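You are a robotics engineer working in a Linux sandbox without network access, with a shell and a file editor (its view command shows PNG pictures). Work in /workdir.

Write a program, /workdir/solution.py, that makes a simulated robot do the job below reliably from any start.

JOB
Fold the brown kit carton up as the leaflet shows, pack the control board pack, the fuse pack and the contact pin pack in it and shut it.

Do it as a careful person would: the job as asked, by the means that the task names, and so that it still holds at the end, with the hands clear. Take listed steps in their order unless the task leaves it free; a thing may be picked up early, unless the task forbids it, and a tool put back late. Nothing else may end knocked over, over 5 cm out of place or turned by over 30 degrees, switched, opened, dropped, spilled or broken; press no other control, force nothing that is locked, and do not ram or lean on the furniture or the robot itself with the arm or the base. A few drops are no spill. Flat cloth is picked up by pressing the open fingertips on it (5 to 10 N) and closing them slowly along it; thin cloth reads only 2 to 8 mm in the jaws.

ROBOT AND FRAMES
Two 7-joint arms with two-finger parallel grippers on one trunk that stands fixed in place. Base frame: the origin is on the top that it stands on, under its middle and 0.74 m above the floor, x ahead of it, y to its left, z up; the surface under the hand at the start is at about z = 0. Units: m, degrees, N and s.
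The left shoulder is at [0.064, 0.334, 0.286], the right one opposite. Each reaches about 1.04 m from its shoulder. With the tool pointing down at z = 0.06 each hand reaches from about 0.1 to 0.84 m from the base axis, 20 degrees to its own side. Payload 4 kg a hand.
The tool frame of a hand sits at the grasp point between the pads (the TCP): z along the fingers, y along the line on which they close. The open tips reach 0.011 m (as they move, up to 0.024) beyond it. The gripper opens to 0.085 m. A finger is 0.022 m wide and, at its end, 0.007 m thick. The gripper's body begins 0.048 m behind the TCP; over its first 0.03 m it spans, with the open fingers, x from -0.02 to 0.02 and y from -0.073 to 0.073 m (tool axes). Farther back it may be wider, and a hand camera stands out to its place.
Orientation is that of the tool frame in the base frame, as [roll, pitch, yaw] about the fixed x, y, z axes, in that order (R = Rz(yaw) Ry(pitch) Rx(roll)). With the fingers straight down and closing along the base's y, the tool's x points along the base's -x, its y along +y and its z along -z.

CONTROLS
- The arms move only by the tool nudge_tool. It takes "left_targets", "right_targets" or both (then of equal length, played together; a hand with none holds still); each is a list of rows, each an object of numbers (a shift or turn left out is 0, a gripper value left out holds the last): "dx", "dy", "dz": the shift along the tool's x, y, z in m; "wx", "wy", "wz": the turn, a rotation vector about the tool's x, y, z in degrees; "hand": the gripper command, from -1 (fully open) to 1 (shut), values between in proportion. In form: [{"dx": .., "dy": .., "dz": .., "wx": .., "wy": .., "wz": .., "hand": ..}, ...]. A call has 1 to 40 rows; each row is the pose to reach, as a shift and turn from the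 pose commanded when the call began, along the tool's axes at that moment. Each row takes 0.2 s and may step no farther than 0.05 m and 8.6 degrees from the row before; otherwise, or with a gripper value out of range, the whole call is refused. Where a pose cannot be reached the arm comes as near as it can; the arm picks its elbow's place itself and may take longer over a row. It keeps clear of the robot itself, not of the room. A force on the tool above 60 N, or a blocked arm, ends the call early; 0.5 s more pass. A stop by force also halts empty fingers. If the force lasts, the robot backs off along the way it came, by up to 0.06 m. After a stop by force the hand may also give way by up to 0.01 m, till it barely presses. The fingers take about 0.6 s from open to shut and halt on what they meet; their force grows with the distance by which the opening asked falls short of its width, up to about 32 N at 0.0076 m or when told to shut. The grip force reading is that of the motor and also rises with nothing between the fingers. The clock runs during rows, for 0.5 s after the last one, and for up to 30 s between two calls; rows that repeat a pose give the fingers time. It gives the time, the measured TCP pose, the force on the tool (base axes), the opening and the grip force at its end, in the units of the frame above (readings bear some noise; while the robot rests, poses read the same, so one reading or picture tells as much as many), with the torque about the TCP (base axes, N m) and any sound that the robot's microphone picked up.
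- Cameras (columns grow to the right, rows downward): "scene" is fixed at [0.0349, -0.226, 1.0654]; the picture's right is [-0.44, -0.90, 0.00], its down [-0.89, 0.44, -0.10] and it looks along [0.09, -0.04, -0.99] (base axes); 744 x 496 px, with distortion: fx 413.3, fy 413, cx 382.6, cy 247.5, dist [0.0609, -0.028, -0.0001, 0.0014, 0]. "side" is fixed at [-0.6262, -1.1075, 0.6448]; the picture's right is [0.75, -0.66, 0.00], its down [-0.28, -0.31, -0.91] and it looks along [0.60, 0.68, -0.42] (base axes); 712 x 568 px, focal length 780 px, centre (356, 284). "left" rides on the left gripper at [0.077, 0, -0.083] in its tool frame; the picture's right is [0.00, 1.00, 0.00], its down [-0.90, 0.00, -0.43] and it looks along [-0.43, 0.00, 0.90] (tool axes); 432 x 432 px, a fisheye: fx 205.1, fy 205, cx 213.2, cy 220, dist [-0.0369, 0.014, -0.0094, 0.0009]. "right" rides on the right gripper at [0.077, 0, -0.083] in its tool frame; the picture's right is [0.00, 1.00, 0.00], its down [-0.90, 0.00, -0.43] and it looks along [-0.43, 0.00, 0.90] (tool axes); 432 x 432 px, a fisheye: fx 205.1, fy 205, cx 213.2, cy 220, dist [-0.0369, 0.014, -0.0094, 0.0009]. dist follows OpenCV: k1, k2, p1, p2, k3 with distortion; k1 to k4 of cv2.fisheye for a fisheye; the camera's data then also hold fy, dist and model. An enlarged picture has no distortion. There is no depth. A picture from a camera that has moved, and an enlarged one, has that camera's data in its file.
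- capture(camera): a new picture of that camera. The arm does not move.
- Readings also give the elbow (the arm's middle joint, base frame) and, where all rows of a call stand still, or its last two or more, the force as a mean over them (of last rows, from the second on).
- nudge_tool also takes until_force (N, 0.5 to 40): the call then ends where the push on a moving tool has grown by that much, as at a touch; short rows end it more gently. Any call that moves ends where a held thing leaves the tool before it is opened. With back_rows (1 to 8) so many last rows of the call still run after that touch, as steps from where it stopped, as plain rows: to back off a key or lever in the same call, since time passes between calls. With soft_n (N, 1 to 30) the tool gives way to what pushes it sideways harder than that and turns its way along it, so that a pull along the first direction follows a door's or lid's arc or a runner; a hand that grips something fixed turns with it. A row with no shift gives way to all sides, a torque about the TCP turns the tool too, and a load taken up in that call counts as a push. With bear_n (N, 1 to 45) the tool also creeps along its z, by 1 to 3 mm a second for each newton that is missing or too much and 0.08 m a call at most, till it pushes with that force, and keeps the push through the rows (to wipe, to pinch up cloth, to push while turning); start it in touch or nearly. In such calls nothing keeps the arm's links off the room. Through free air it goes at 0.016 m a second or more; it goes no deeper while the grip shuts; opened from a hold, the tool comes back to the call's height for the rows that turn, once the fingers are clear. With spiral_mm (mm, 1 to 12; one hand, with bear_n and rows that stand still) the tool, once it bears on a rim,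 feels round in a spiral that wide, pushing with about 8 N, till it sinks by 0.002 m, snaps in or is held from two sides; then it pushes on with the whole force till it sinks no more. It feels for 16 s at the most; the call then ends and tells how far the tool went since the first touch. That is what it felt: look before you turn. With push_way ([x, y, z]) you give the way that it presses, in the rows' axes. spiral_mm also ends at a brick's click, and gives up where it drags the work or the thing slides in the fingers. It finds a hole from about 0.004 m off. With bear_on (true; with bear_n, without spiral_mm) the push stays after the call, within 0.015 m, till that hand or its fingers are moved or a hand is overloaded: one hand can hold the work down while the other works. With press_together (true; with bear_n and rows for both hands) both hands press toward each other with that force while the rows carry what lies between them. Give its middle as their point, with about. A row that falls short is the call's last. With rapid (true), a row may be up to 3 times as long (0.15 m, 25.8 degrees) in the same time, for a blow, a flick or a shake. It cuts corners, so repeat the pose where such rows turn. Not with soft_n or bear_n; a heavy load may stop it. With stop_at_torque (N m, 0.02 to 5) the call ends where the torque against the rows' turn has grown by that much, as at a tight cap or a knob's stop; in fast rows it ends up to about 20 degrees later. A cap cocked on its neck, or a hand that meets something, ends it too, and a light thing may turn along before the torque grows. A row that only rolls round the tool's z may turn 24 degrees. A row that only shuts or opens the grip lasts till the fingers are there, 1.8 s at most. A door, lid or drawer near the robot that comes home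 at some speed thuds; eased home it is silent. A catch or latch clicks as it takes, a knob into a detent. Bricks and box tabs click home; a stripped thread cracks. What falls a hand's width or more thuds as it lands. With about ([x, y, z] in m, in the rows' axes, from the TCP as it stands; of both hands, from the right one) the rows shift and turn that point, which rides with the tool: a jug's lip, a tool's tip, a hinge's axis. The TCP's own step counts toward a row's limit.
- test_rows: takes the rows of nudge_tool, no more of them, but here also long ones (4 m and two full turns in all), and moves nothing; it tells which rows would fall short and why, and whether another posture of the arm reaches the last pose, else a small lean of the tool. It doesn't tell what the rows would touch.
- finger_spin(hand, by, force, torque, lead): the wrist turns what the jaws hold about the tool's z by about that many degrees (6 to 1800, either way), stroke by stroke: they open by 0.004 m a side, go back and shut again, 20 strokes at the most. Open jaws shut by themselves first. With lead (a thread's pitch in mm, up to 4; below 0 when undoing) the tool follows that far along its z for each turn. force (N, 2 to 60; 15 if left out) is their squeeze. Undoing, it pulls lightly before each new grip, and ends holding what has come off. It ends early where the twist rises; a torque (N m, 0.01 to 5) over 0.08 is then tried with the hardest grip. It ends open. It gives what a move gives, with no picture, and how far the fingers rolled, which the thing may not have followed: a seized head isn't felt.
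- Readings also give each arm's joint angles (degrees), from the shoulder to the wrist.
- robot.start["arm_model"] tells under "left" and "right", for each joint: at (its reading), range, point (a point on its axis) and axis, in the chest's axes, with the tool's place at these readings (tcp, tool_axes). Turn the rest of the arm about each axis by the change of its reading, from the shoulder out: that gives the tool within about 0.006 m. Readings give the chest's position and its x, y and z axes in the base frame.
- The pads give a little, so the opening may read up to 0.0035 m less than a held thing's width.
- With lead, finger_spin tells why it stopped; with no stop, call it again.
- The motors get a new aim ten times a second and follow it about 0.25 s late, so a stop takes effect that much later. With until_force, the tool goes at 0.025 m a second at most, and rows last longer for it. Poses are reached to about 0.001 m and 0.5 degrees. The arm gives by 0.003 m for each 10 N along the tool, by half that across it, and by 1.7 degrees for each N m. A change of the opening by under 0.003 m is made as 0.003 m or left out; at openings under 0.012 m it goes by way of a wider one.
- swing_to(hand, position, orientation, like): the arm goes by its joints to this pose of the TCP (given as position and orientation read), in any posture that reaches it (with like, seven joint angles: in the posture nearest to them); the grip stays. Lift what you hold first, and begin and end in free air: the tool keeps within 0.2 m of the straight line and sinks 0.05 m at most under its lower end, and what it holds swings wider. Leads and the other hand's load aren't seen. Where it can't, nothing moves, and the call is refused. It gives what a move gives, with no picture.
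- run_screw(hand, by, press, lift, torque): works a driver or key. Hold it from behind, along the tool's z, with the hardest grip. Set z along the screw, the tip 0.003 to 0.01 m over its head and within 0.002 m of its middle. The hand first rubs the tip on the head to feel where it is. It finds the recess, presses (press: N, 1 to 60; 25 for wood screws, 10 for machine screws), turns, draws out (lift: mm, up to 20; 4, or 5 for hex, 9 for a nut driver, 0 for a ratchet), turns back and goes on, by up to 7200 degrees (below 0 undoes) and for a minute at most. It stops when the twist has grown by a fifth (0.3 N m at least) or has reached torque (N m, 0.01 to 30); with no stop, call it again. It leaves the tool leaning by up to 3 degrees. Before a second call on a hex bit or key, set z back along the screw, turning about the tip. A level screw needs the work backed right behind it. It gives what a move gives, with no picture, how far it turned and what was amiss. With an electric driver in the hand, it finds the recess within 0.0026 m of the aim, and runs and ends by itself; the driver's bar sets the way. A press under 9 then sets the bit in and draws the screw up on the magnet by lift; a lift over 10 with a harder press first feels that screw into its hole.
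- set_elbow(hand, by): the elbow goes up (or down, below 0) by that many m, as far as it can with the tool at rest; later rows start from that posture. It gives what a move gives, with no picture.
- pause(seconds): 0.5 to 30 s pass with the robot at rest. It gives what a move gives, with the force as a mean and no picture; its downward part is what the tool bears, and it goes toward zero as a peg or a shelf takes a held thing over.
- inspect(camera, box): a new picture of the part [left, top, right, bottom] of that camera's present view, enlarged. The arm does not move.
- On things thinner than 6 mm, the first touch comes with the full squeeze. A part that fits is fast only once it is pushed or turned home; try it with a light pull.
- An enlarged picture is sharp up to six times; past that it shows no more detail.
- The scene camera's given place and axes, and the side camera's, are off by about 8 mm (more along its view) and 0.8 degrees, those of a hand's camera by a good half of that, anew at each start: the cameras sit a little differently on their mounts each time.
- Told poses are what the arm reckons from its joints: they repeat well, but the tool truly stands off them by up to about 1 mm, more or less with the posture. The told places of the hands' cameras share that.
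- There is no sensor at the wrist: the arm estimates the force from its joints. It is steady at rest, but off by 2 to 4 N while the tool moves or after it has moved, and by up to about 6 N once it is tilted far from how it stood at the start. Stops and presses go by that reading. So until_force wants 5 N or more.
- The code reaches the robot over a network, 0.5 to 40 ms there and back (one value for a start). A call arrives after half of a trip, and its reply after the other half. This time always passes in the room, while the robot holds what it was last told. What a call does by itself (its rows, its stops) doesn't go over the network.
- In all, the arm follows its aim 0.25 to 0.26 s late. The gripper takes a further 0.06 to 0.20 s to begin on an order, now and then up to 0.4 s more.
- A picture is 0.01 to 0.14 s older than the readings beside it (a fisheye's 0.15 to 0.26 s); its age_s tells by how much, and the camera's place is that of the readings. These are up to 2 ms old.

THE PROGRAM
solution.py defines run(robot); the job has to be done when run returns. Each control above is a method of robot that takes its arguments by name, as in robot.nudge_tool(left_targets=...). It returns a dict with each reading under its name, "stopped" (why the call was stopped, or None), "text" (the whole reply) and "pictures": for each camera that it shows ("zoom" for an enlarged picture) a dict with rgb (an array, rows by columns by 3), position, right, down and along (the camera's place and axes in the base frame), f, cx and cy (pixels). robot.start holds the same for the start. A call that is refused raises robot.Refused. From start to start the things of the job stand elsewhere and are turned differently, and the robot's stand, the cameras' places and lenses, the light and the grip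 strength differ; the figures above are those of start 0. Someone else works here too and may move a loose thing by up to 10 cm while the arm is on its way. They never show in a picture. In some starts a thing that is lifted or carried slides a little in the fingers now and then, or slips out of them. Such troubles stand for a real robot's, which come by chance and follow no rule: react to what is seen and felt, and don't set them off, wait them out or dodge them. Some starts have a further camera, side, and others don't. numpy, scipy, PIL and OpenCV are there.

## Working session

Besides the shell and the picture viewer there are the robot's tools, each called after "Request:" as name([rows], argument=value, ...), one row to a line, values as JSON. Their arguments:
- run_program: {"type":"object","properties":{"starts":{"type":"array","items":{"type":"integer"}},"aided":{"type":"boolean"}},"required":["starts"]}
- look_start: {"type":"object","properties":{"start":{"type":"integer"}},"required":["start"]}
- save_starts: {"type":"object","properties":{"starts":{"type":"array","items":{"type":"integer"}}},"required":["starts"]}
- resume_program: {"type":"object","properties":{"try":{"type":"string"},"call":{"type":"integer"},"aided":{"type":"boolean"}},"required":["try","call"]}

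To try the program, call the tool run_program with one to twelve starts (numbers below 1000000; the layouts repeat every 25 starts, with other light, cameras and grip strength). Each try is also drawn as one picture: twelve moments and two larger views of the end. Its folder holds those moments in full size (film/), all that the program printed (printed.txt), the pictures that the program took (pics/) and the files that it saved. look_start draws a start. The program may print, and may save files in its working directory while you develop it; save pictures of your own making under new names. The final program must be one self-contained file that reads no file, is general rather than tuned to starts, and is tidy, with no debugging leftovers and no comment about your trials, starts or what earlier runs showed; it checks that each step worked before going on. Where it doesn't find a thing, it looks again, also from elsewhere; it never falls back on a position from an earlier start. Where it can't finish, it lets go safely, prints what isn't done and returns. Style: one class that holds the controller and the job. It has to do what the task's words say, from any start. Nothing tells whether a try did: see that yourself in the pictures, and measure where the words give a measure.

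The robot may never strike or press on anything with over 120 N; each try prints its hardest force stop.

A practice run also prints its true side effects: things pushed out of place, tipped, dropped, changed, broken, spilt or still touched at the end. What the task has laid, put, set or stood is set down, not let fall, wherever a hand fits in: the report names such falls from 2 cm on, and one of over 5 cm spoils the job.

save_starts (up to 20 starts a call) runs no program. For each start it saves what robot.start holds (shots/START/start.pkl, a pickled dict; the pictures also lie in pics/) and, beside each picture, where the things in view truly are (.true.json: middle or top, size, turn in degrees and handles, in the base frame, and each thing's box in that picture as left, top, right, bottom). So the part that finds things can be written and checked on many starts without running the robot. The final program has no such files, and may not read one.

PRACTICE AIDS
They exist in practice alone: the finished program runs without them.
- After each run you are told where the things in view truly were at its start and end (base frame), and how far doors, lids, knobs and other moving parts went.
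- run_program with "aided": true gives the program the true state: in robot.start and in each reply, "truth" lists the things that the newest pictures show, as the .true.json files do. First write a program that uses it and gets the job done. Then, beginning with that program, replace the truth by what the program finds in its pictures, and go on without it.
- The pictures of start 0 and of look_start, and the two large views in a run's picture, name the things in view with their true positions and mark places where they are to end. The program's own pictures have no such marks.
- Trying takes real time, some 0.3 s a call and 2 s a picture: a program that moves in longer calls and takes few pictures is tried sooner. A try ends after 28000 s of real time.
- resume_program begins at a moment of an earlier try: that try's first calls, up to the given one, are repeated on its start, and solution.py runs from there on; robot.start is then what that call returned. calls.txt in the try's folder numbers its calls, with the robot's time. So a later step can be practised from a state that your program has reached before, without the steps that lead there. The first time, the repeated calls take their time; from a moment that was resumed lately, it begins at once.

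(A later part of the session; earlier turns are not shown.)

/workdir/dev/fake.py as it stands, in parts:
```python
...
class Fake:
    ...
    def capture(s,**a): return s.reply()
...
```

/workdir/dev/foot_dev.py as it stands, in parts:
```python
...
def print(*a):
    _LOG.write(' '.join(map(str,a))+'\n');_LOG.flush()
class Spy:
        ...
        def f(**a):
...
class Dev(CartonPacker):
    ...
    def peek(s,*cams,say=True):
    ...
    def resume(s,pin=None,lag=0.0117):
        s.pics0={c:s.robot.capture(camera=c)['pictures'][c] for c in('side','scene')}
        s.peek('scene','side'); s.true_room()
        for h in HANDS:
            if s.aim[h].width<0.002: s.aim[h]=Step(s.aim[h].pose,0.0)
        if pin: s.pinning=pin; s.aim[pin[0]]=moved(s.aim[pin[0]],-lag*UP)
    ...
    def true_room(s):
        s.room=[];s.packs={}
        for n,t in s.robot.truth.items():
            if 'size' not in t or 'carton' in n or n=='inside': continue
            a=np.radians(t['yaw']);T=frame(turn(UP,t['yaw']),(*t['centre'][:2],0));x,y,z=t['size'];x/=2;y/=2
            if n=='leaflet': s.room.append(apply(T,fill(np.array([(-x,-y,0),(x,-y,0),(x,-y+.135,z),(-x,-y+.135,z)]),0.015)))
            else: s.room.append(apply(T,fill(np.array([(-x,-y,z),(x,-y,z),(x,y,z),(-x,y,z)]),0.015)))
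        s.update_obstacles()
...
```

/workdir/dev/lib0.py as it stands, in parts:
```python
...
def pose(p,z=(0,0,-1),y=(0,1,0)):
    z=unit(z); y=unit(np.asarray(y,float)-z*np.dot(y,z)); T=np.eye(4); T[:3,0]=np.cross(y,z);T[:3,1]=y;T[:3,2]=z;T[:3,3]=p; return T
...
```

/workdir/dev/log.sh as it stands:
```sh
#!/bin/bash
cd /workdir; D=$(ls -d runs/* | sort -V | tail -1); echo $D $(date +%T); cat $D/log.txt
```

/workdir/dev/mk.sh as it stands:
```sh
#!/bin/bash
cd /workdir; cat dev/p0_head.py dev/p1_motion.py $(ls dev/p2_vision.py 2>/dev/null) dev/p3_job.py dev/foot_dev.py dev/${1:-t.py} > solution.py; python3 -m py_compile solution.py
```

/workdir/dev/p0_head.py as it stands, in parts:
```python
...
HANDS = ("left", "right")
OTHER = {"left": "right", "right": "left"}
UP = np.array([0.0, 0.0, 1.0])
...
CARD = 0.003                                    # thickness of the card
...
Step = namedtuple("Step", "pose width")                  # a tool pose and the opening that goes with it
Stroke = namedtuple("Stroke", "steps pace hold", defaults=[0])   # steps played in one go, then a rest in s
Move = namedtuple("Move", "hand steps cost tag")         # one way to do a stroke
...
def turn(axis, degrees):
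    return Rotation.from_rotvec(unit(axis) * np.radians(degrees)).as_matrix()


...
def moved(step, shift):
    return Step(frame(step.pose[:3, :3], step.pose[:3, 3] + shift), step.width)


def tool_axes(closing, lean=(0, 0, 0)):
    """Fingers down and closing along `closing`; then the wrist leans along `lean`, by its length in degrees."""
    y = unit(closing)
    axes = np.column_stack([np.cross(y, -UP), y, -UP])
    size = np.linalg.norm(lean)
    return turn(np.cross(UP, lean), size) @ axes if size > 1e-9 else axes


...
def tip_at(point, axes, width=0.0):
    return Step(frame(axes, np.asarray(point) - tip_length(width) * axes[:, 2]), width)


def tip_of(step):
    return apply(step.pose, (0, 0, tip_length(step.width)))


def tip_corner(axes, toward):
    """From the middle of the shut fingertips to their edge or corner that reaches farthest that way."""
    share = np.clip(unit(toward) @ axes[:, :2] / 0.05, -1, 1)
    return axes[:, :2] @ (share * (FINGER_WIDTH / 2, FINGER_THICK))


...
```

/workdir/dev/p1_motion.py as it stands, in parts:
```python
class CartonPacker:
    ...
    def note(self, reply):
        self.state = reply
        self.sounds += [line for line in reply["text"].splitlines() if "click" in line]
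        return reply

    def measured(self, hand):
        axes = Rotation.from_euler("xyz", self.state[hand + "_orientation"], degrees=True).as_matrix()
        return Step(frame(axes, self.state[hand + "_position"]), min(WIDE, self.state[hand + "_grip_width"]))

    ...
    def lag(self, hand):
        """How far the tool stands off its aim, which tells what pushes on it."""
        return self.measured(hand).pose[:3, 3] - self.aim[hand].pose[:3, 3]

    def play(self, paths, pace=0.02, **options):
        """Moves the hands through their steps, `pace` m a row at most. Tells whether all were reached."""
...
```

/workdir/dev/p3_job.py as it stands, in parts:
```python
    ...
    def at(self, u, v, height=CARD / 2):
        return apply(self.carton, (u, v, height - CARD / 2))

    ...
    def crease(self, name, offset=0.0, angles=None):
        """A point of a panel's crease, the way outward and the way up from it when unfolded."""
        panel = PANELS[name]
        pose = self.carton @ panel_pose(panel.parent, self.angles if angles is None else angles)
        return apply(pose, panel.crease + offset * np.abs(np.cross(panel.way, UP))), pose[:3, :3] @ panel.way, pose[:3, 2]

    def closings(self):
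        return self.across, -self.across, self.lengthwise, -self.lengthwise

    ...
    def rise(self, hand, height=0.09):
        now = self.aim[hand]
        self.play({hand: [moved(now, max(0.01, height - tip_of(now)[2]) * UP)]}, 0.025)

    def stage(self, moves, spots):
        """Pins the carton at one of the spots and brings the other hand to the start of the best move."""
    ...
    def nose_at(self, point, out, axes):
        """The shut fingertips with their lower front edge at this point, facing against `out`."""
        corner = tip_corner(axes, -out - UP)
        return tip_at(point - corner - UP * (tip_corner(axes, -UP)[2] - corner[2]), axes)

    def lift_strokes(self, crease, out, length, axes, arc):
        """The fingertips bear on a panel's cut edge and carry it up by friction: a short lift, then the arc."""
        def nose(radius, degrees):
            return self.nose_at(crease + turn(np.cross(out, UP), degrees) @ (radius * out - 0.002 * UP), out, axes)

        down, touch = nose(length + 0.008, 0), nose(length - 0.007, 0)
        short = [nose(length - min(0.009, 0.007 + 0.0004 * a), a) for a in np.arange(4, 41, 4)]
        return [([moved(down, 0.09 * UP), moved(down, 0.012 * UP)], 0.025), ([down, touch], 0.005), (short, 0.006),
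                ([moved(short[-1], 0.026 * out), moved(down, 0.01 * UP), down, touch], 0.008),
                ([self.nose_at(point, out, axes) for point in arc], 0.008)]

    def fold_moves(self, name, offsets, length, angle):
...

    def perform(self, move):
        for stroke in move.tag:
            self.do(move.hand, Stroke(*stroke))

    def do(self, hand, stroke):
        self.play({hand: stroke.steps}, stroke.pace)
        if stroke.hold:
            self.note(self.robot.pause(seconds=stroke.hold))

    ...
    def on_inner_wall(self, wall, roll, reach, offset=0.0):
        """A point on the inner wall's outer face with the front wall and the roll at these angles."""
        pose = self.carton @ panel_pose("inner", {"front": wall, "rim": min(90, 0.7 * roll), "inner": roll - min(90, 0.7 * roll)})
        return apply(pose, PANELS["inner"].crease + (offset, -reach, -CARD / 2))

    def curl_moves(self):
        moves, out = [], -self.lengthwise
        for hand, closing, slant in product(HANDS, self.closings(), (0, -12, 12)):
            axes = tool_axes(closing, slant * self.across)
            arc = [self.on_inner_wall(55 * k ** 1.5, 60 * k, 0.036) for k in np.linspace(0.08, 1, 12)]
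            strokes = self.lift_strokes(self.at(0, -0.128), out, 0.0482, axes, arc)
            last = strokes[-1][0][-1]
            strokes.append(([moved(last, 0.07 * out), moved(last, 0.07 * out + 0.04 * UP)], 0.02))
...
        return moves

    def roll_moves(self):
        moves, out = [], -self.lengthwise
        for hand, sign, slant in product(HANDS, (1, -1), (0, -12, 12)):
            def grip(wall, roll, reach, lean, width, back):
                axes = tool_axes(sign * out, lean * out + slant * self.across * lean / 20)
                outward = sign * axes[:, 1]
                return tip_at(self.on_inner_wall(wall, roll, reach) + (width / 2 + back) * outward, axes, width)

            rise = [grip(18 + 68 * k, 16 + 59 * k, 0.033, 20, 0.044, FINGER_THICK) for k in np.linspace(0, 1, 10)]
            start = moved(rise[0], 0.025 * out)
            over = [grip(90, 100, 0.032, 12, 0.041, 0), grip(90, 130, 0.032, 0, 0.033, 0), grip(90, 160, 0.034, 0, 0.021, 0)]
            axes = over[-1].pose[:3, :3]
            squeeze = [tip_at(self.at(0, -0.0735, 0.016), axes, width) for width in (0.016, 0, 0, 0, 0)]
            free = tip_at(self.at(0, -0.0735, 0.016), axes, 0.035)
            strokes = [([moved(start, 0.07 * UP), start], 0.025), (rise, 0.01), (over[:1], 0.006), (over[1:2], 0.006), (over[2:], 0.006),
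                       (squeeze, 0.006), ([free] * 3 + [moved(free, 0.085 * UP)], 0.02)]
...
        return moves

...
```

View /workdir/dev/s1.png

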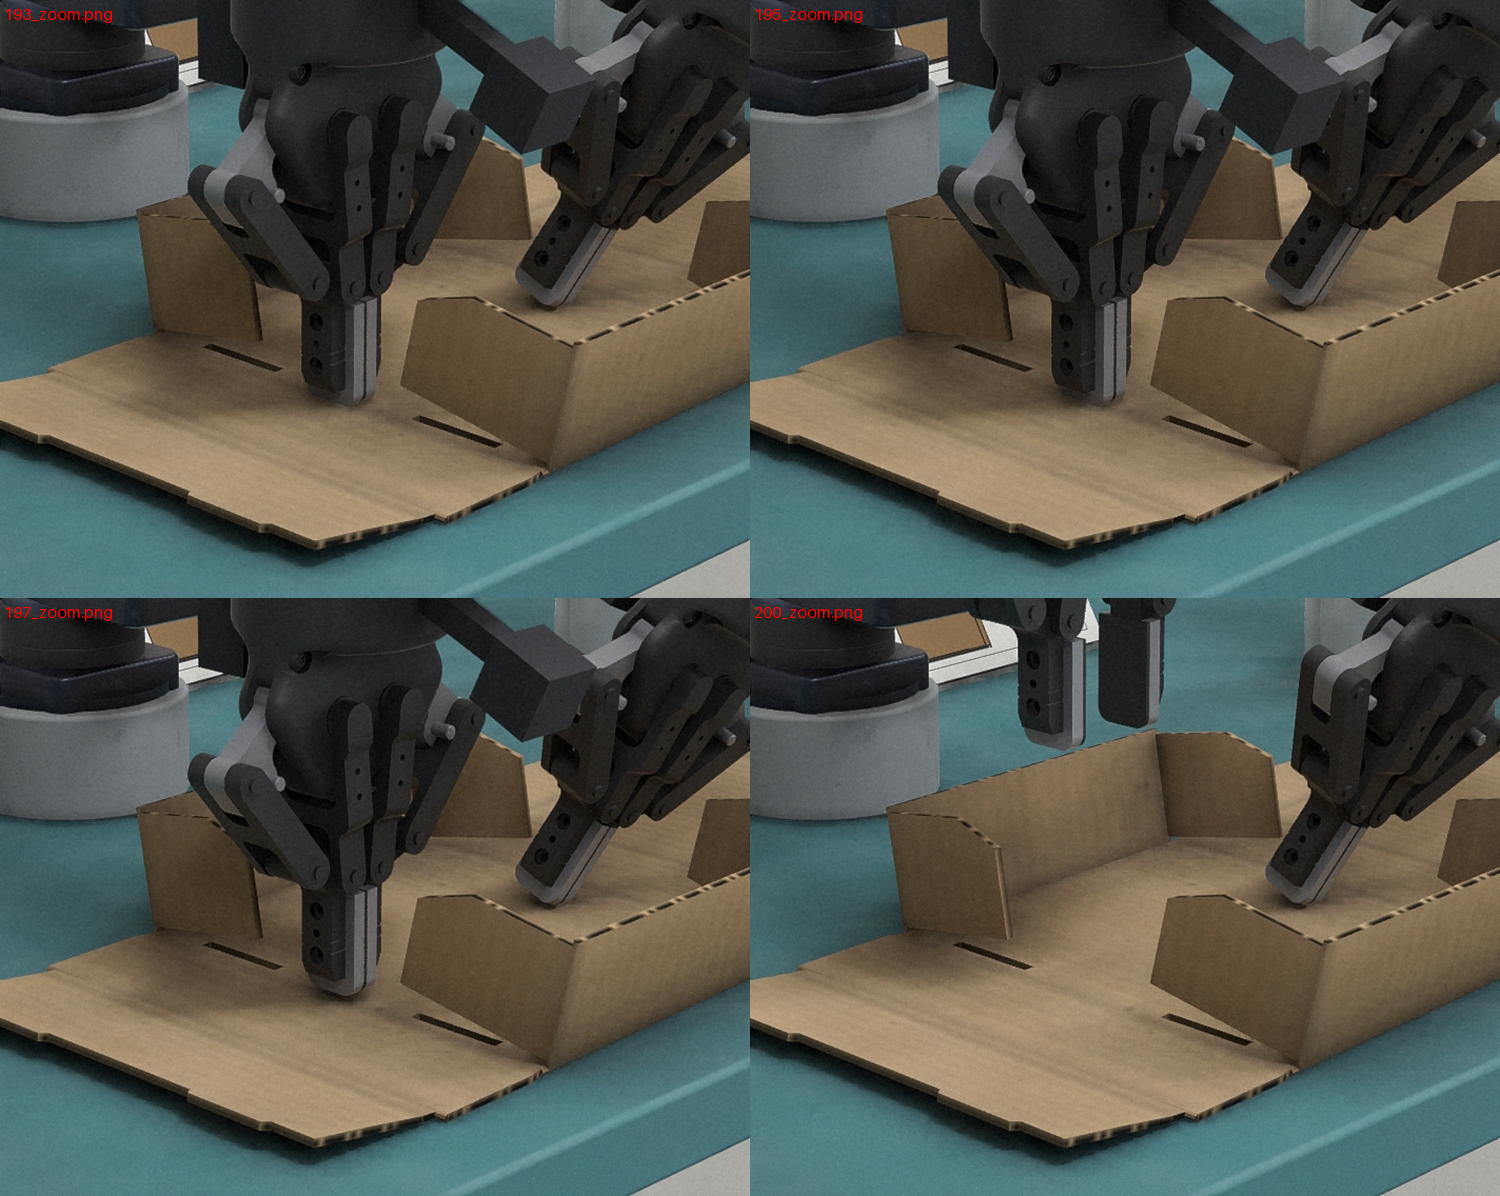

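```bash
cd /workdir
cat > dev/t.py <<'E'
def trial(d):
    d.peek(); d.true_room()
    d.stage(d.fold_moves('far side',(0,),0.048,60),[(-0.06,0,0)]); h=OTHER[d.pinning[0]]
    def ang():
        d.robot.inspect(camera='side',box=[300,250,420,340]); f=d.robot.fresh
        if 'right side' not in f: d.robot.capture(camera='side'); f=d.robot.fresh
        return round(48*np.sin(np.radians(f['right side']['now'])),2)
    y0=d.aim[h].pose[:3,1]
    for name,cl,lean in(('y',y0,0),('y',y0,5),('y',y0,-5),('x',turn(UP,90)@y0,0),('x',turn(UP,90)@y0,4),('x',turn(UP,90)@y0,-5)):
      for pre,press in((0.009,0.002),(0.013,0.002),(0.009,0.005)) if lean==0 else ((0.009,0.002),):
        d.peek('side',say=False); c,out,up=d.crease('far side'); axes=tool_axes(cl,lean*out)
        n=lambda r,z:d.nose_at(c+r*out+(z-0.0015)*UP,out,axes)
        d.play({h:[n(0.058,0.015)]}); d.play({h:[n(0.056,0.0015-press),n(0.048-pre,0.0015-press)]},0.005); l0=d.carton[:3,:3].T@d.lag(h)*1000
        d.play({h:[n(0.047-pre,0.010)]},0.004); t0=d.state['time']; z=(tip_of(d.measured(h))+tip_corner(axes,-UP))[2]*1000; l1=d.carton[:3,:3].T@d.lag(h)*1000; a=[ang()]
        for k in range(2): d.note(d.robot.pause(seconds=2)); a.append(ang())
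        print(name,lean,pre,press,'lag0',l0.round(1),'lag1',l1.round(1),'tipz %.1f'%z,'edge',a,'lag2',(d.carton[:3,:3].T@d.lag(h)*1000).round(1))
        d.play({h:[n(0.058,0.012)]})
E
dev/mk.sh
```

```text
(no output)
```

Request:
run_program(starts=[5], aided=true)

```text
start 5: the program ran to its end; ended at 119 s after 107 calls; force stops 0; side effects: kit is still touched; picture: runs/024_start5/film.png
truly, at the start (base frame, m): brown kit carton middle [0.224, -0.134, 0.002], turned -3.0 degrees; control board pack middle [0.197, 0.263, 0.01], turned 39.0 degrees; brown kit carton inside top [0.224, -0.132, 0.003], turned -3.0 degrees; fuse pack middle [0.318, 0.268, 0.009], turned -61.0 degrees; contact pin pack middle [0.278, -0.442, 0.009], turned 5.0 degrees; brown kit carton right lid wing middle [0.34, 0.059, 0.002], turned to 0.0 degrees (shut 90.0, open 0.0); brown kit carton right back ear middle [0.344, -0.04, 0.002], turned to 0.0 degrees (shut 90.0, open 0.0); brown kit carton right front ear middle [0.333, -0.243, 0.002], turned to -0.0 degrees (shut 90.0, open 0.0); brown kit carton right side middle [0.339, -0.14, 0.002], turned to 0.0 degrees (shut 90.0, open 0.0); brown kit carton lid middle [0.234, 0.062, 0.002], turned to 0.0 degrees (shut 90.0, open 0.0); brown kit carton back wall middle [0.229, -0.034, 0.002], turned to -0.0 degrees (shut 90.0, open 0.0); brown kit carton lid flap middle [0.239, 0.153, 0.002], turned to 0.0 degrees (shut 90.0, open 0.0); brown kit carton inner wall middle [0.215, -0.289, 0.002], turned to 0.0 degrees (shut 90.0, open 0.0); brown kit carton wall top middle [0.217, -0.262, 0.002], turned to -0.0 degrees (shut 90.0, open 0.0); brown kit carton front wall middle [0.218, -0.235, 0.002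], turned to -0.0 degrees (shut 90.0, open 0.0); brown kit carton left lid wing middle [0.129, 0.071, 0.002], turned to 0.0 degrees (shut 90.0, open 0.0)
truly, at the end (base frame, m): brown kit carton middle [0.216, -0.136, 0.002], turned -2.0 degrees; control board pack middle [0.197, 0.263, 0.01], turned 39.0 degrees; brown kit carton inside top [0.217, -0.135, 0.003], turned -2.0 degrees; fuse pack middle [0.318, 0.268, 0.009], turned -61.0 degrees; contact pin pack middle [0.278, -0.442, 0.009], turned 5.0 degrees; brown kit carton right side middle [0.332, -0.139, 0.002], turned to 0.0 degrees (shut 90.0, open 0.0); brown kit carton left side middle [0.101, -0.133, 0.002], turned to 0.1 degrees (shut 90.0, open 0.0); brown kit carton right back ear middle [0.335, -0.039, 0.002], turned to 0.1 degrees (shut 90.0, open 0.0); brown kit carton right front ear middle [0.329, -0.242, 0.002], turned to 0.0 degrees (shut 90.0, open 0.0); brown kit carton left back ear middle [0.104, -0.033, 0.002], turned to 0.2 degrees (shut 90.0, open 0.0); brown kit carton front wall middle [0.214, -0.237, 0.002], turned to 0.0 degrees (shut 90.0, open 0.0); brown kit carton back wall middle [0.219, -0.036, 0.002], turned to 0.1 degrees (shut 90.0, open 0.0); brown kit carton left front ear middle [0.098, -0.236, 0.002], turned to 0.0 degrees (shut 90.0, open 0.0); brown kit carton wall top middle [0.213, -0.264, 0.002], turned to -0.0 degrees (shut 90.0, open 0.0); brown kit carton inner wall middle [0.212, -0.291, 0.002], turned to -0.0 degrees (shut 90.0, open 0.0); brown kit carton lid middle [0.222, 0.06, 0.002], turned to -0.1 degrees (shut 90.0, open 0.0)
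truly, parts that move: brown kit carton right lid wing turns from 90 (shut) to 0 (open) degrees: 0 at the start, 0 to 0 on the way, -0 at the end; brown kit carton right back ear turns from 90 (shut) to 0 (open) degrees: 0 at the start, 0 to 0.1 on the way, 0.1 at the end; brown kit carton right front ear turns from 90 (shut) to 0 (open) degrees: -0 at the start, -0 to -0 on the way, 0 at the end; brown kit carton right side turns from 90 (shut) to 0 (open) degrees: 0 at the start, 0 to 13.8 on the way, 0 at the end; brown kit carton lid turns from 90 (shut) to 0 (open) degrees: 0 at the start, -0.1 to 0 on the way, -0.1 at the end; brown kit carton back wall turns from 90 (shut) to 0 (open) degrees: -0 at the start, -0 to 0.1 on the way, 0.1 at the end; brown kit carton lid flap turns from 90 (shut) to 0 (open) degrees: 0 at the start, 0 to 0 on the way, 0 at the end; brown kit carton inner wall turns from 90 (shut) to 0 (open) degrees: 0 at the start, 0 to 0 on the way, -0 at the end
```

```bash
cd /workdir && dev/log.sh | uniq | cut -c1-300
```

```text
runs/024_start5 09:38:03
#1 t0 TRUE [ 0.2236 -0.1342] -3.1 {}
#7 stage right [0.0, 0.0, -1.0, 1.0, -0.0, 0.0] [ 26.  25.  -6. 117.   4.  38.  53.] pin ('left', (-0.06, 0)) [-0.0, -0.0, -1.0, -0.0, 1.0, -0.0] F [-3.7, 8.0, 24.9] 15s
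y 0 0.009 0.002 lag0 [6.5 0.4 0.8] lag1 [5.5 0.  0.3] tipz 10.3 edge [np.float64(10.39), np.float64(10.39), np.float64(10.39)] lag2 [ 5.2 -0.1  0.4]
y 0 0.013 0.002 lag0 [8.7 1.2 1.3] lag1 [8.4 1.1 0.6] tipz 10.6 edge [np.float64(10.47), np.float64(10.63), np.float64(10.63)] lag2 [8.1 1.3 0.9]
y 0 0.009 0.005 lag0 [7.5 0.9 3.6] lag1 [6.8 1.  0.2] tipz 10.2 edge [np.float64(10.14), np.float64(10.23), np.float64(10.23)] lag2 [6.7 0.9 0.4]
y 5 0.009 0.002 lag0 [1.8 0.7 2.7] lag1 [-0.1  0.2  0.2] tipz 10.2 edge [np.float64(0.0), np.float64(0.0), np.float64(0.0)] lag2 [-0.1  0.2 -0. ]
y -5 0.009 0.002 lag0 [ 6.8 -0.   0.9] lag1 [6.3 0.1 0.8] tipz 10.8 edge [np.float64(10.8), np.float64(10.8), np.float64(10.8)] lag2 [6.2 0.2 0.8]
x 0 0.009 0.002 lag0 [8.3 0.3 1.5] lag1 [8.  0.2 1.2] tipz 11.2 edge [np.float64(10.8), np.float64(10.8), np.float64(10.8)] lag2 [7.6 0.3 1.2]
x 0 0.013 0.002 lag0 [9.7 1.  1.9] lag1 [8.7 0.8 1.8] tipz 11.8 edge [np.float64(11.45), np.float64(11.45), np.float64(11.45)] lag2 [8.4 0.8 1.8]
x 0 0.009 0.005 lag0 [8.8 1.  3.8] lag1 [8.2 0.9 1.6] tipz 11.6 edge [np.float64(11.04), np.float64(11.04), np.float64(11.04)] lag2 [8.  0.8 1.6]
x 4 0.009 0.002 lag0 [8.7 0.4 1.1] lag1 [8.2 0.6 1.4] tipz 11.4 edge [np.float64(11.12), np.float64(11.12), np.float64(11.12)] lag2 [8.  0.7 1.4]
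x -5 0.009 0.002 lag0 [8.5 0.7 1.7] lag1 [7.9 0.8 1.4] tipz 11.5 edge [np.float64(11.12), np.float64(11.12), np.float64(11.12)] lag2 [7.7 1.  1.4]
```

```bash
cd /workdir
python3 - <<'E'
p='dev/p3_job.py';s=open(p).read()
i=s.index("    def lift_strokes(");j=s.index("    def perform(")
s=s[:i]+'''    def lift_grips(self, out):
        """Ways to hold the shut fingers against a cut edge, with what each costs."""
        along = np.cross(out, UP)
        for sign, lean in product((1, -1), (4, 14, 24)):
            yield tool_axes(sign * along, -lean * out), lean / 40
            yield tool_axes(sign * out, -lean * out), lean / 40 + 1
            for slant in (-10, 10):
                yield tool_axes(sign * out, slant * along - lean * out), lean / 40 + 2.5

    def lift_strokes(self, crease, out, length, axes, arc):
        """The fingertips bear on a panel's cut edge and carry it up by friction: a short lift, then the arc."""
        def nose(radius, degrees):
            return self.nose_at(crease + turn(np.cross(out, UP), degrees) @ (radius * out - 0.002 * UP), out, axes)

        down, touch = nose(length + 0.009, 0), nose(length - 0.008, 0)
        short = [nose(length - 0.009, a) for a in np.linspace(5, 31, 6)]
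        return [([moved(down, 0.09 * UP), moved(down, 0.012 * UP)], 0.025), ([down, touch], 0.005), (short, 0.006, 3),
                ([moved(short[-1], 0.024 * out), moved(down, 0.008 * UP), down, nose(length - 0.005, 0)], 0.008),
                ([self.nose_at(point, out, axes) for point in arc], 0.008)]

    def fold_moves(self, name, offsets, length, angle):
        moves = []
        for offset, hand in product(offsets, HANDS):
            crease, out, up = self.crease(name, offset)
            arc = [crease + turn(np.cross(out, up), a) @ ((length - 0.009) * out - CARD / 2 * up)
                   for a in np.linspace(6, angle, int(angle / 6))]
            for axes, cost in self.lift_grips(out):
                strokes = self.lift_strokes(crease, out, length, axes, arc)
                strokes[-1] += (7,)
                back = strokes[-1][0][:int(len(arc) * 0.5):-2]
                strokes.append((back + [moved(back[-1], 0.06 * UP)], 0.02))
                moves.append(Move(hand, sum((stroke[0] for stroke in strokes), []), 5 * abs(offset) + cost, strokes))
        return moves

'''+s[j:]
s=s.replace('''        for hand, closing, slant in product(HANDS, self.closings(), (0, -12, 12)):
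            axes = tool_axes(closing, slant * self.across)
''','''        for hand, (axes, cost) in product(HANDS, self.lift_grips(out)):
''').replace('''moved(last, 0.07 * out + 0.04 * UP)], 0.02))
            moves.append(Move(hand, sum((stroke[0] for stroke in strokes), []), (slant / 16) ** 2, strokes))''','''moved(last, 0.07 * out + 0.04 * UP)], 0.02))
            moves.append(Move(hand, sum((stroke[0] for stroke in strokes), []), cost, strokes))''')
s=s.replace('''"rim": min(90, 0.7 * roll), "inner": roll - min(90, 0.7 * roll)}''','''"rim": min(55, 0.7 * roll), "inner": roll - min(55, 0.7 * roll)}''')
s=s.replace('''squeeze = [tip_at(self.at(0, -0.0735, 0.016), axes, width) for width in (0.016, 0, 0, 0, 0)]''','''squeeze = [tip_at(self.at(0, -0.0735, 0.02), axes, width) for width in (0.016, 0, 0, 0, 0)]''')
s=s.replace('''(squeeze, 0.006), ([free] * 3 + [moved(free, 0.085 * UP)], 0.02)]''','''(squeeze, 0.006)]''')
open(p,'w').write(s)
open('dev/t.py','w').write('''def trial(d):
    d.resume(('left',(0,0.055)),0.0092); d.loud=True; d.rise('right')
    back=[(u,v,0) for u in(-0.04,0,0.04) for v in(0.03,0.055)]
    d.perform(d.stage(d.curl_moves(),back)); d.peek('scene','side')
    m=d.stage(d.roll_moves(),back); d.perform(m); d.peek('side'); h=m.hand
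    d.watch=(d.at(0,-0.06,0.03),0.13)
    for k in range(5):
        d.do(h,Stroke([moved(d.aim[h],-0.004*UP)],0.003))
        if d.sounds: break
    d.do(h,Stroke([Step(moved(d.aim[h],d.lag(h)).pose,0.0)],0.005))
    d.grip(h,0.03); d.do(h,Stroke([moved(d.aim[h],0.09*UP)],0.02)); d.peek('scene','side')
''')
E
dev/mk.sh
```

```text
(no output)
```

Request:
resume_program(try="runs/022_start5", call=145, aided=true)

```text
start 5: the program ran to its end; ended at 411 s after 48 calls; force stops 0; side effects: kit is still touched; picture: runs/025_start5/film.png
truly, at the start (base frame, m): brown kit carton middle [0.224, -0.134, 0.002], turned -3.0 degrees; control board pack middle [0.197, 0.263, 0.01], turned 39.0 degrees; brown kit carton inside top [0.224, -0.132, 0.003], turned -3.0 degrees; fuse pack middle [0.318, 0.268, 0.009], turned -61.0 degrees; contact pin pack middle [0.278, -0.442, 0.009], turned 5.0 degrees; brown kit carton right lid wing middle [0.34, 0.059, 0.002], turned to 0.0 degrees (shut 90.0, open 0.0); brown kit carton right back ear middle [0.344, -0.04, 0.002], turned to 0.0 degrees (shut 90.0, open 0.0); brown kit carton right front ear middle [0.333, -0.243, 0.002], turned to -0.0 degrees (shut 90.0, open 0.0); brown kit carton right side middle [0.339, -0.14, 0.002], turned to 0.0 degrees (shut 90.0, open 0.0); brown kit carton lid middle [0.234, 0.062, 0.002], turned to 0.0 degrees (shut 90.0, open 0.0); brown kit carton back wall middle [0.229, -0.034, 0.002], turned to -0.0 degrees (shut 90.0, open 0.0); brown kit carton lid flap middle [0.239, 0.153, 0.002], turned to 0.0 degrees (shut 90.0, open 0.0); brown kit carton inner wall middle [0.215, -0.289, 0.002], turned to 0.0 degrees (shut 90.0, open 0.0); brown kit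 carton wall top middle [0.217, -0.262, 0.002], turned to -0.0 degrees (shut 90.0, open 0.0); brown kit carton front wall middle [0.218, -0.235, 0.002], turned to -0.0 degrees (shut 90.0, open 0.0); brown kit carton left lid wing middle [0.129, 0.071, 0.002], turned to 0.0 degrees (shut 90.0, open 0.0)
truly, at the end (base frame, m): brown kit carton middle [0.256, -0.014, 0.002], turned 2.0 degrees; control board pack middle [0.198, 0.319, 0.01], turned 2.0 degrees; brown kit carton inside top [0.255, -0.013, 0.003], turned 2.0 degrees; fuse pack middle [0.338, 0.288, 0.009], turned -65.0 degrees; contact pin pack middle [0.278, -0.442, 0.009], turned 5.0 degrees; brown kit carton left back ear middle [0.184, 0.059, 0.029], turned to 83.9 degrees (shut 90.0, open 0.0); brown kit carton left side middle [0.161, -0.018, 0.026], turned to 82.6 degrees (shut 90.0, open 0.0); brown kit carton inner wall middle [0.26, -0.112, 0.066], turned to 15.0 degrees (shut 90.0, open 0.0); brown kit carton wall top middle [0.26, -0.122, 0.042], turned to 49.2 degrees (shut 90.0, open 0.0); brown kit carton back wall middle [0.251, 0.086, 0.002], turned to 0.0 degrees (shut 90.0, open 0.0); brown kit carton front wall middle [0.26, -0.107, 0.02], turned to 49.5 degrees (shut 90.0, open 0.0); brown kit carton left front ear middle [0.193, -0.093, 0.029], turned to 85.1 degrees (shut 90.0, open 0.0); brown kit carton right front ear middle [0.324, -0.088, 0.029], turned to 84.4 degrees (shut 90.0, open 0.0); brown kit carton right back ear middle [0.32, 0.065, 0.029], turned to 83.8 degrees (shut 90.0, open 0.0); brown kit carton right side middle [0.35, -0.01, 0.026], turned to 83.0 degrees (shut 90.0, open 0.0); brown kit carton lid middle [0.247, 0.182, 0.002], turned to -0.0 degrees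 (shut 90.0, open 0.0)
truly, parts that move: brown kit carton right lid wing turns from 90 (shut) to 0 (open) degrees: 0 at the start, 0 to 0 on the way, 0 at the end; brown kit carton right back ear turns from 90 (shut) to 0 (open) degrees: 0 at the start, 0 to 84 on the way, 83.8 at the end; brown kit carton right front ear turns from 90 (shut) to 0 (open) degrees: -0 at the start, -0 to 105.8 on the way, 84.4 at the end; brown kit carton right side turns from 90 (shut) to 0 (open) degrees: 0 at the start, 0 to 89.9 on the way, 83 at the end; brown kit carton lid turns from 90 (shut) to 0 (open) degrees: 0 at the start, -0.3 to 0 on the way, -0 at the end; brown kit carton back wall turns from 90 (shut) to 0 (open) degrees: -0 at the start, -0 to 0.3 on the way, 0 at the end; brown kit carton lid flap turns from 90 (shut) to 0 (open) degrees: 0 at the start, 0 to 0 on the way, 0 at the end; brown kit carton inner wall turns from 90 (shut) to 0 (open) degrees: 0 at the start, 0 to 33.1 on the way, 15 at the end
```

```bash
cd /workdir && dev/log.sh | uniq | cut -c1-300
```

```text
runs/025_start5 09:42:10
#4 t334 TRUE [ 0.256  -0.0186] 2.9 {'rim': 4.9, 'inner': 2.7, 'far side': 77.2, 'far front ear': 84.2, 'far back ear': 84.0, 'near side': 79.3, 'near front ear': 85.0, 'near back ear': 84.0}
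  #5 t335 r tip [  0.  -73.5  91.1] lag [-0.4  0.3  1.1] F [-1.  1. -1.] w 0.0 
#6 stage right [0.0, -0.41, -0.91, -1.0, -0.0, -0.0] [  59.   23.   10.  128.   17.   48. -150.] pin ('left', (0, 0.055)) [-0.35, -0.36, -0.86, 0.0, -1.0, 0.0] F [-1.1, 2.0, 26.7] 11s
  #7 t343 r tip [  -0.3 -195.5   16. ] lag [-0.3 -0.3 -0. ] F [0. 1. 1.] w 0.0 
  #8 t345 r tip [  -2.4 -189.4    4.8] lag [ -2.2 -10.6   0.6] F [  3. -15.   5.] w 0.0 
  #9 t347 r tip [  -2.6 -181.2   25.5] lag [-2.4 -8.1  0.8] F [ -2. -11.   5.] w 0.0 
  #11 t353 r tip [  -0.3 -189.4    4.5] lag [-0.3 -7.8  0.4] F [  3. -12.   4.] w 0.0 
  #12 t358 r tip [  -0.1 -100.    85.3] lag [-0.1 -0.4  0.3] F [ 1. -1.  3.] w 0.0 
  #13 t360 r tip [  -0.4 -169.9  124.9] lag [-0.5 -0.3 -0. ] F [-0.  1. -1.] w 0.0 
#15 t360 TRUE [ 0.2548 -0.0168] 2.0 {'front': 25.1, 'rim': 14.7, 'inner': 5.7, 'far side': 77.2, 'far front ear': 84.2, 'far back ear': 84.0, 'near side': 79.3, 'near front ear': 85.0, 'near back ear': 84.0}
  #16 t365 l tip [-9.1 45.7 89.9] lag [ 0.1 -1.  -0. ] F [ 1.  1. -1.] w 0.0 
  #22 t377 r tip [-31.   29.   20.3] lag [-0.6 -1.  -0.2] F [ 0. -0. -0.] w 0.0 
  #23 t379 r tip [-30.2  29.9   7.9] lag [ 0.1 -0.1 11.3] F [-3. -2. 29.] w 0.0 
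#23 stage left [0.0, 0.34, -0.94, -0.0, -1.0, -0.0] [ 68.  69. -22.  29.  23. 104. -80.] pin ('right', (-0.04, 0.03)) [0.5, -0.0, -0.87, 0.0, -1.0, -0.0] F [-2.7, -1.9, 29.2] 23s
  #24 t380 l tip [   0.  -208.4   26.5] lag [ 0.1 -0.  -0.2] F [ 1. -0.  2.] w 0.0435 
  #25 t385 l tip [  0.3 -72.9  59.8] lag [ 0.3 -1.2  3.7] F [-0. -2.  9.] w 0.0453 
  #26 t386 l tip [  0.7 -59.5  47.9] lag [0.6 0.2 2.5] F [ 0. -1.  7.] w 0.0447 
  #27 t388 l tip [  1.1 -64.5  38.1] lag [ 1.  -2.   3.7] F [ 1. -3.  8.] w 0.0381 
  #28 t390 l tip [  0.7 -70.4  29.1] lag [ 0.6 -1.4  6.1] F [ 1.  0. 14.] w 0.036 
  #29 t396 l tip [  0.9 -75.   27.5] lag [ 0.9 -1.4  6.2] F [ 1. -0. 14.] w 0.0363 
#30 t396 TRUE [ 0.2552 -0.0172] 2.0 {'front': 80.0, 'rim': 80.3, 'inner': 15.7, 'far side': 86.6, 'far front ear': 88.4, 'far back ear': 83.9, 'near side': 86.6, 'near front ear': 88.4, 'near back ear': 84.0}
  #31 t397 l tip [  0.6 -75.4  23.8] lag [ 0.9 -2.2  6.2] F [-1.  1. 14.] w 0.0381 
      {'front': 78.8, 'rim': 86.1, 'inner': 15.5, 'far side': 88.0, 'far front ear': 88.6, 'far back ear': 83.9, 'near side': 88.0, 'near front ear': 88.6, 'near back ear': 84.0}
  #33 t398 l tip [  0.6 -74.7  19.7] lag [ 1.  -1.6  5.9] F [ 0. -1. 13.] w 0.0396 
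      {'front': 79.0, 'rim': 91.3, 'inner': 15.2, 'far side': 89.8, 'far front ear': 88.9, 'far back ear': 83.9, 'near side': 89.8, 'near front ear': 88.9, 'near back ear': 84.0}
  #35 t399 l tip [  0.7 -74.2  16.2] lag [ 1.  -1.2  6.3] F [ 1.  1. 15.] w 0.0408 
      {'front': 79.4, 'rim': 88.2, 'inner': 22.2, 'far side': 89.9, 'far front ear': 89.0, 'far back ear': 83.9, 'near side': 89.9, 'near front ear': 89.0, 'near back ear': 84.0}
  #37 t400 l tip [  0.6 -73.5  12.2] lag [ 1.  -0.5  6.1] F [-1.  1. 14.] w 0.042 
      {'front': 80.2, 'rim': 82.6, 'inner': 33.1, 'far side': 89.9, 'far front ear': 89.0, 'far back ear': 83.9, 'near side': 89.9, 'near front ear': 89.0, 'near back ear': 84.0}
  #39 nudge_tool ['stopped in row 2 (left hand): the held thing left the tool; the commanded pose is now the measured one']
  #39 t401 l tip [  0.8 -73.1  12.2] lag [0. 0. 0.] F [-0.  1.  7.] w 0.042 
      {'front': 80.6, 'rim': 84.1, 'inner': 30.4, 'far side': 89.7, 'far front ear': 89.0, 'far back ear': 83.9, 'near side': 89.7, 'near front ear': 89.0, 'near back ear': 84.0}
  #41 t402 l tip [  0.8 -72.9  12.3] lag [0.  0.1 0.1] F [-1.  1.  7.] w 0.042 
      {'front': 80.6, 'rim': 84.2, 'inner': 30.0, 'far side': 89.7, 'far front ear': 89.0, 'far back ear': 83.9, 'near side': 89.7, 'near front ear': 89.0, 'near back ear': 84.0}
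  #44 nudge_tool ['stopped in row 3 (left hand): the held thing left the tool; the commanded pose is now the measured one']
  #45 t411 l tip [  1.  -72.4 100.8] lag [0.  0.8 0. ] F [-0. -1. -0.] w 0.0297 
      {'front': 49.5, 'rim': 49.2, 'inner': 15.0, 'far side': 83.0, 'far front ear': 84.4, 'far back ear': 83.8, 'near side': 82.6, 'near front ear': 85.1, 'near back ear': 83.9}
#48 t411 TRUE [ 0.2556 -0.0142] 2.4 {'front': 49.5, 'rim': 49.2, 'inner': 15.0, 'far side': 83.0, 'far front ear': 84.4, 'far back ear': 83.8, 'near side': 82.6, 'near front ear': 85.1, 'near back ear': 83.9}
```

```bash
cd /workdir; ls dev; ls runs | tail -5; wc -l dev/*.py
```

```text
blank.png
common.py
e1.py
fake.py
foot_dev.py
kin.py
lib0.py
log.sh
mk.sh
p0_head.py
p1_motion.py
p3_job.py
s1.png
s2.png
sheet.py
t.py
why.py
zs.py
021_start5
022_start5
023_start5
024_start5
025_start5
   25 dev/common.py
   10 dev/e1.py
   33 dev/fake.py
   95 dev/foot_dev.py
   17 dev/kin.py
   70 dev/lib0.py
  167 dev/p0_head.py
  338 dev/p1_motion.py
  199 dev/p3_job.py
   16 dev/sheet.py
   11 dev/t.py
   20 dev/why.py
   11 dev/zs.py
 1012 total
```

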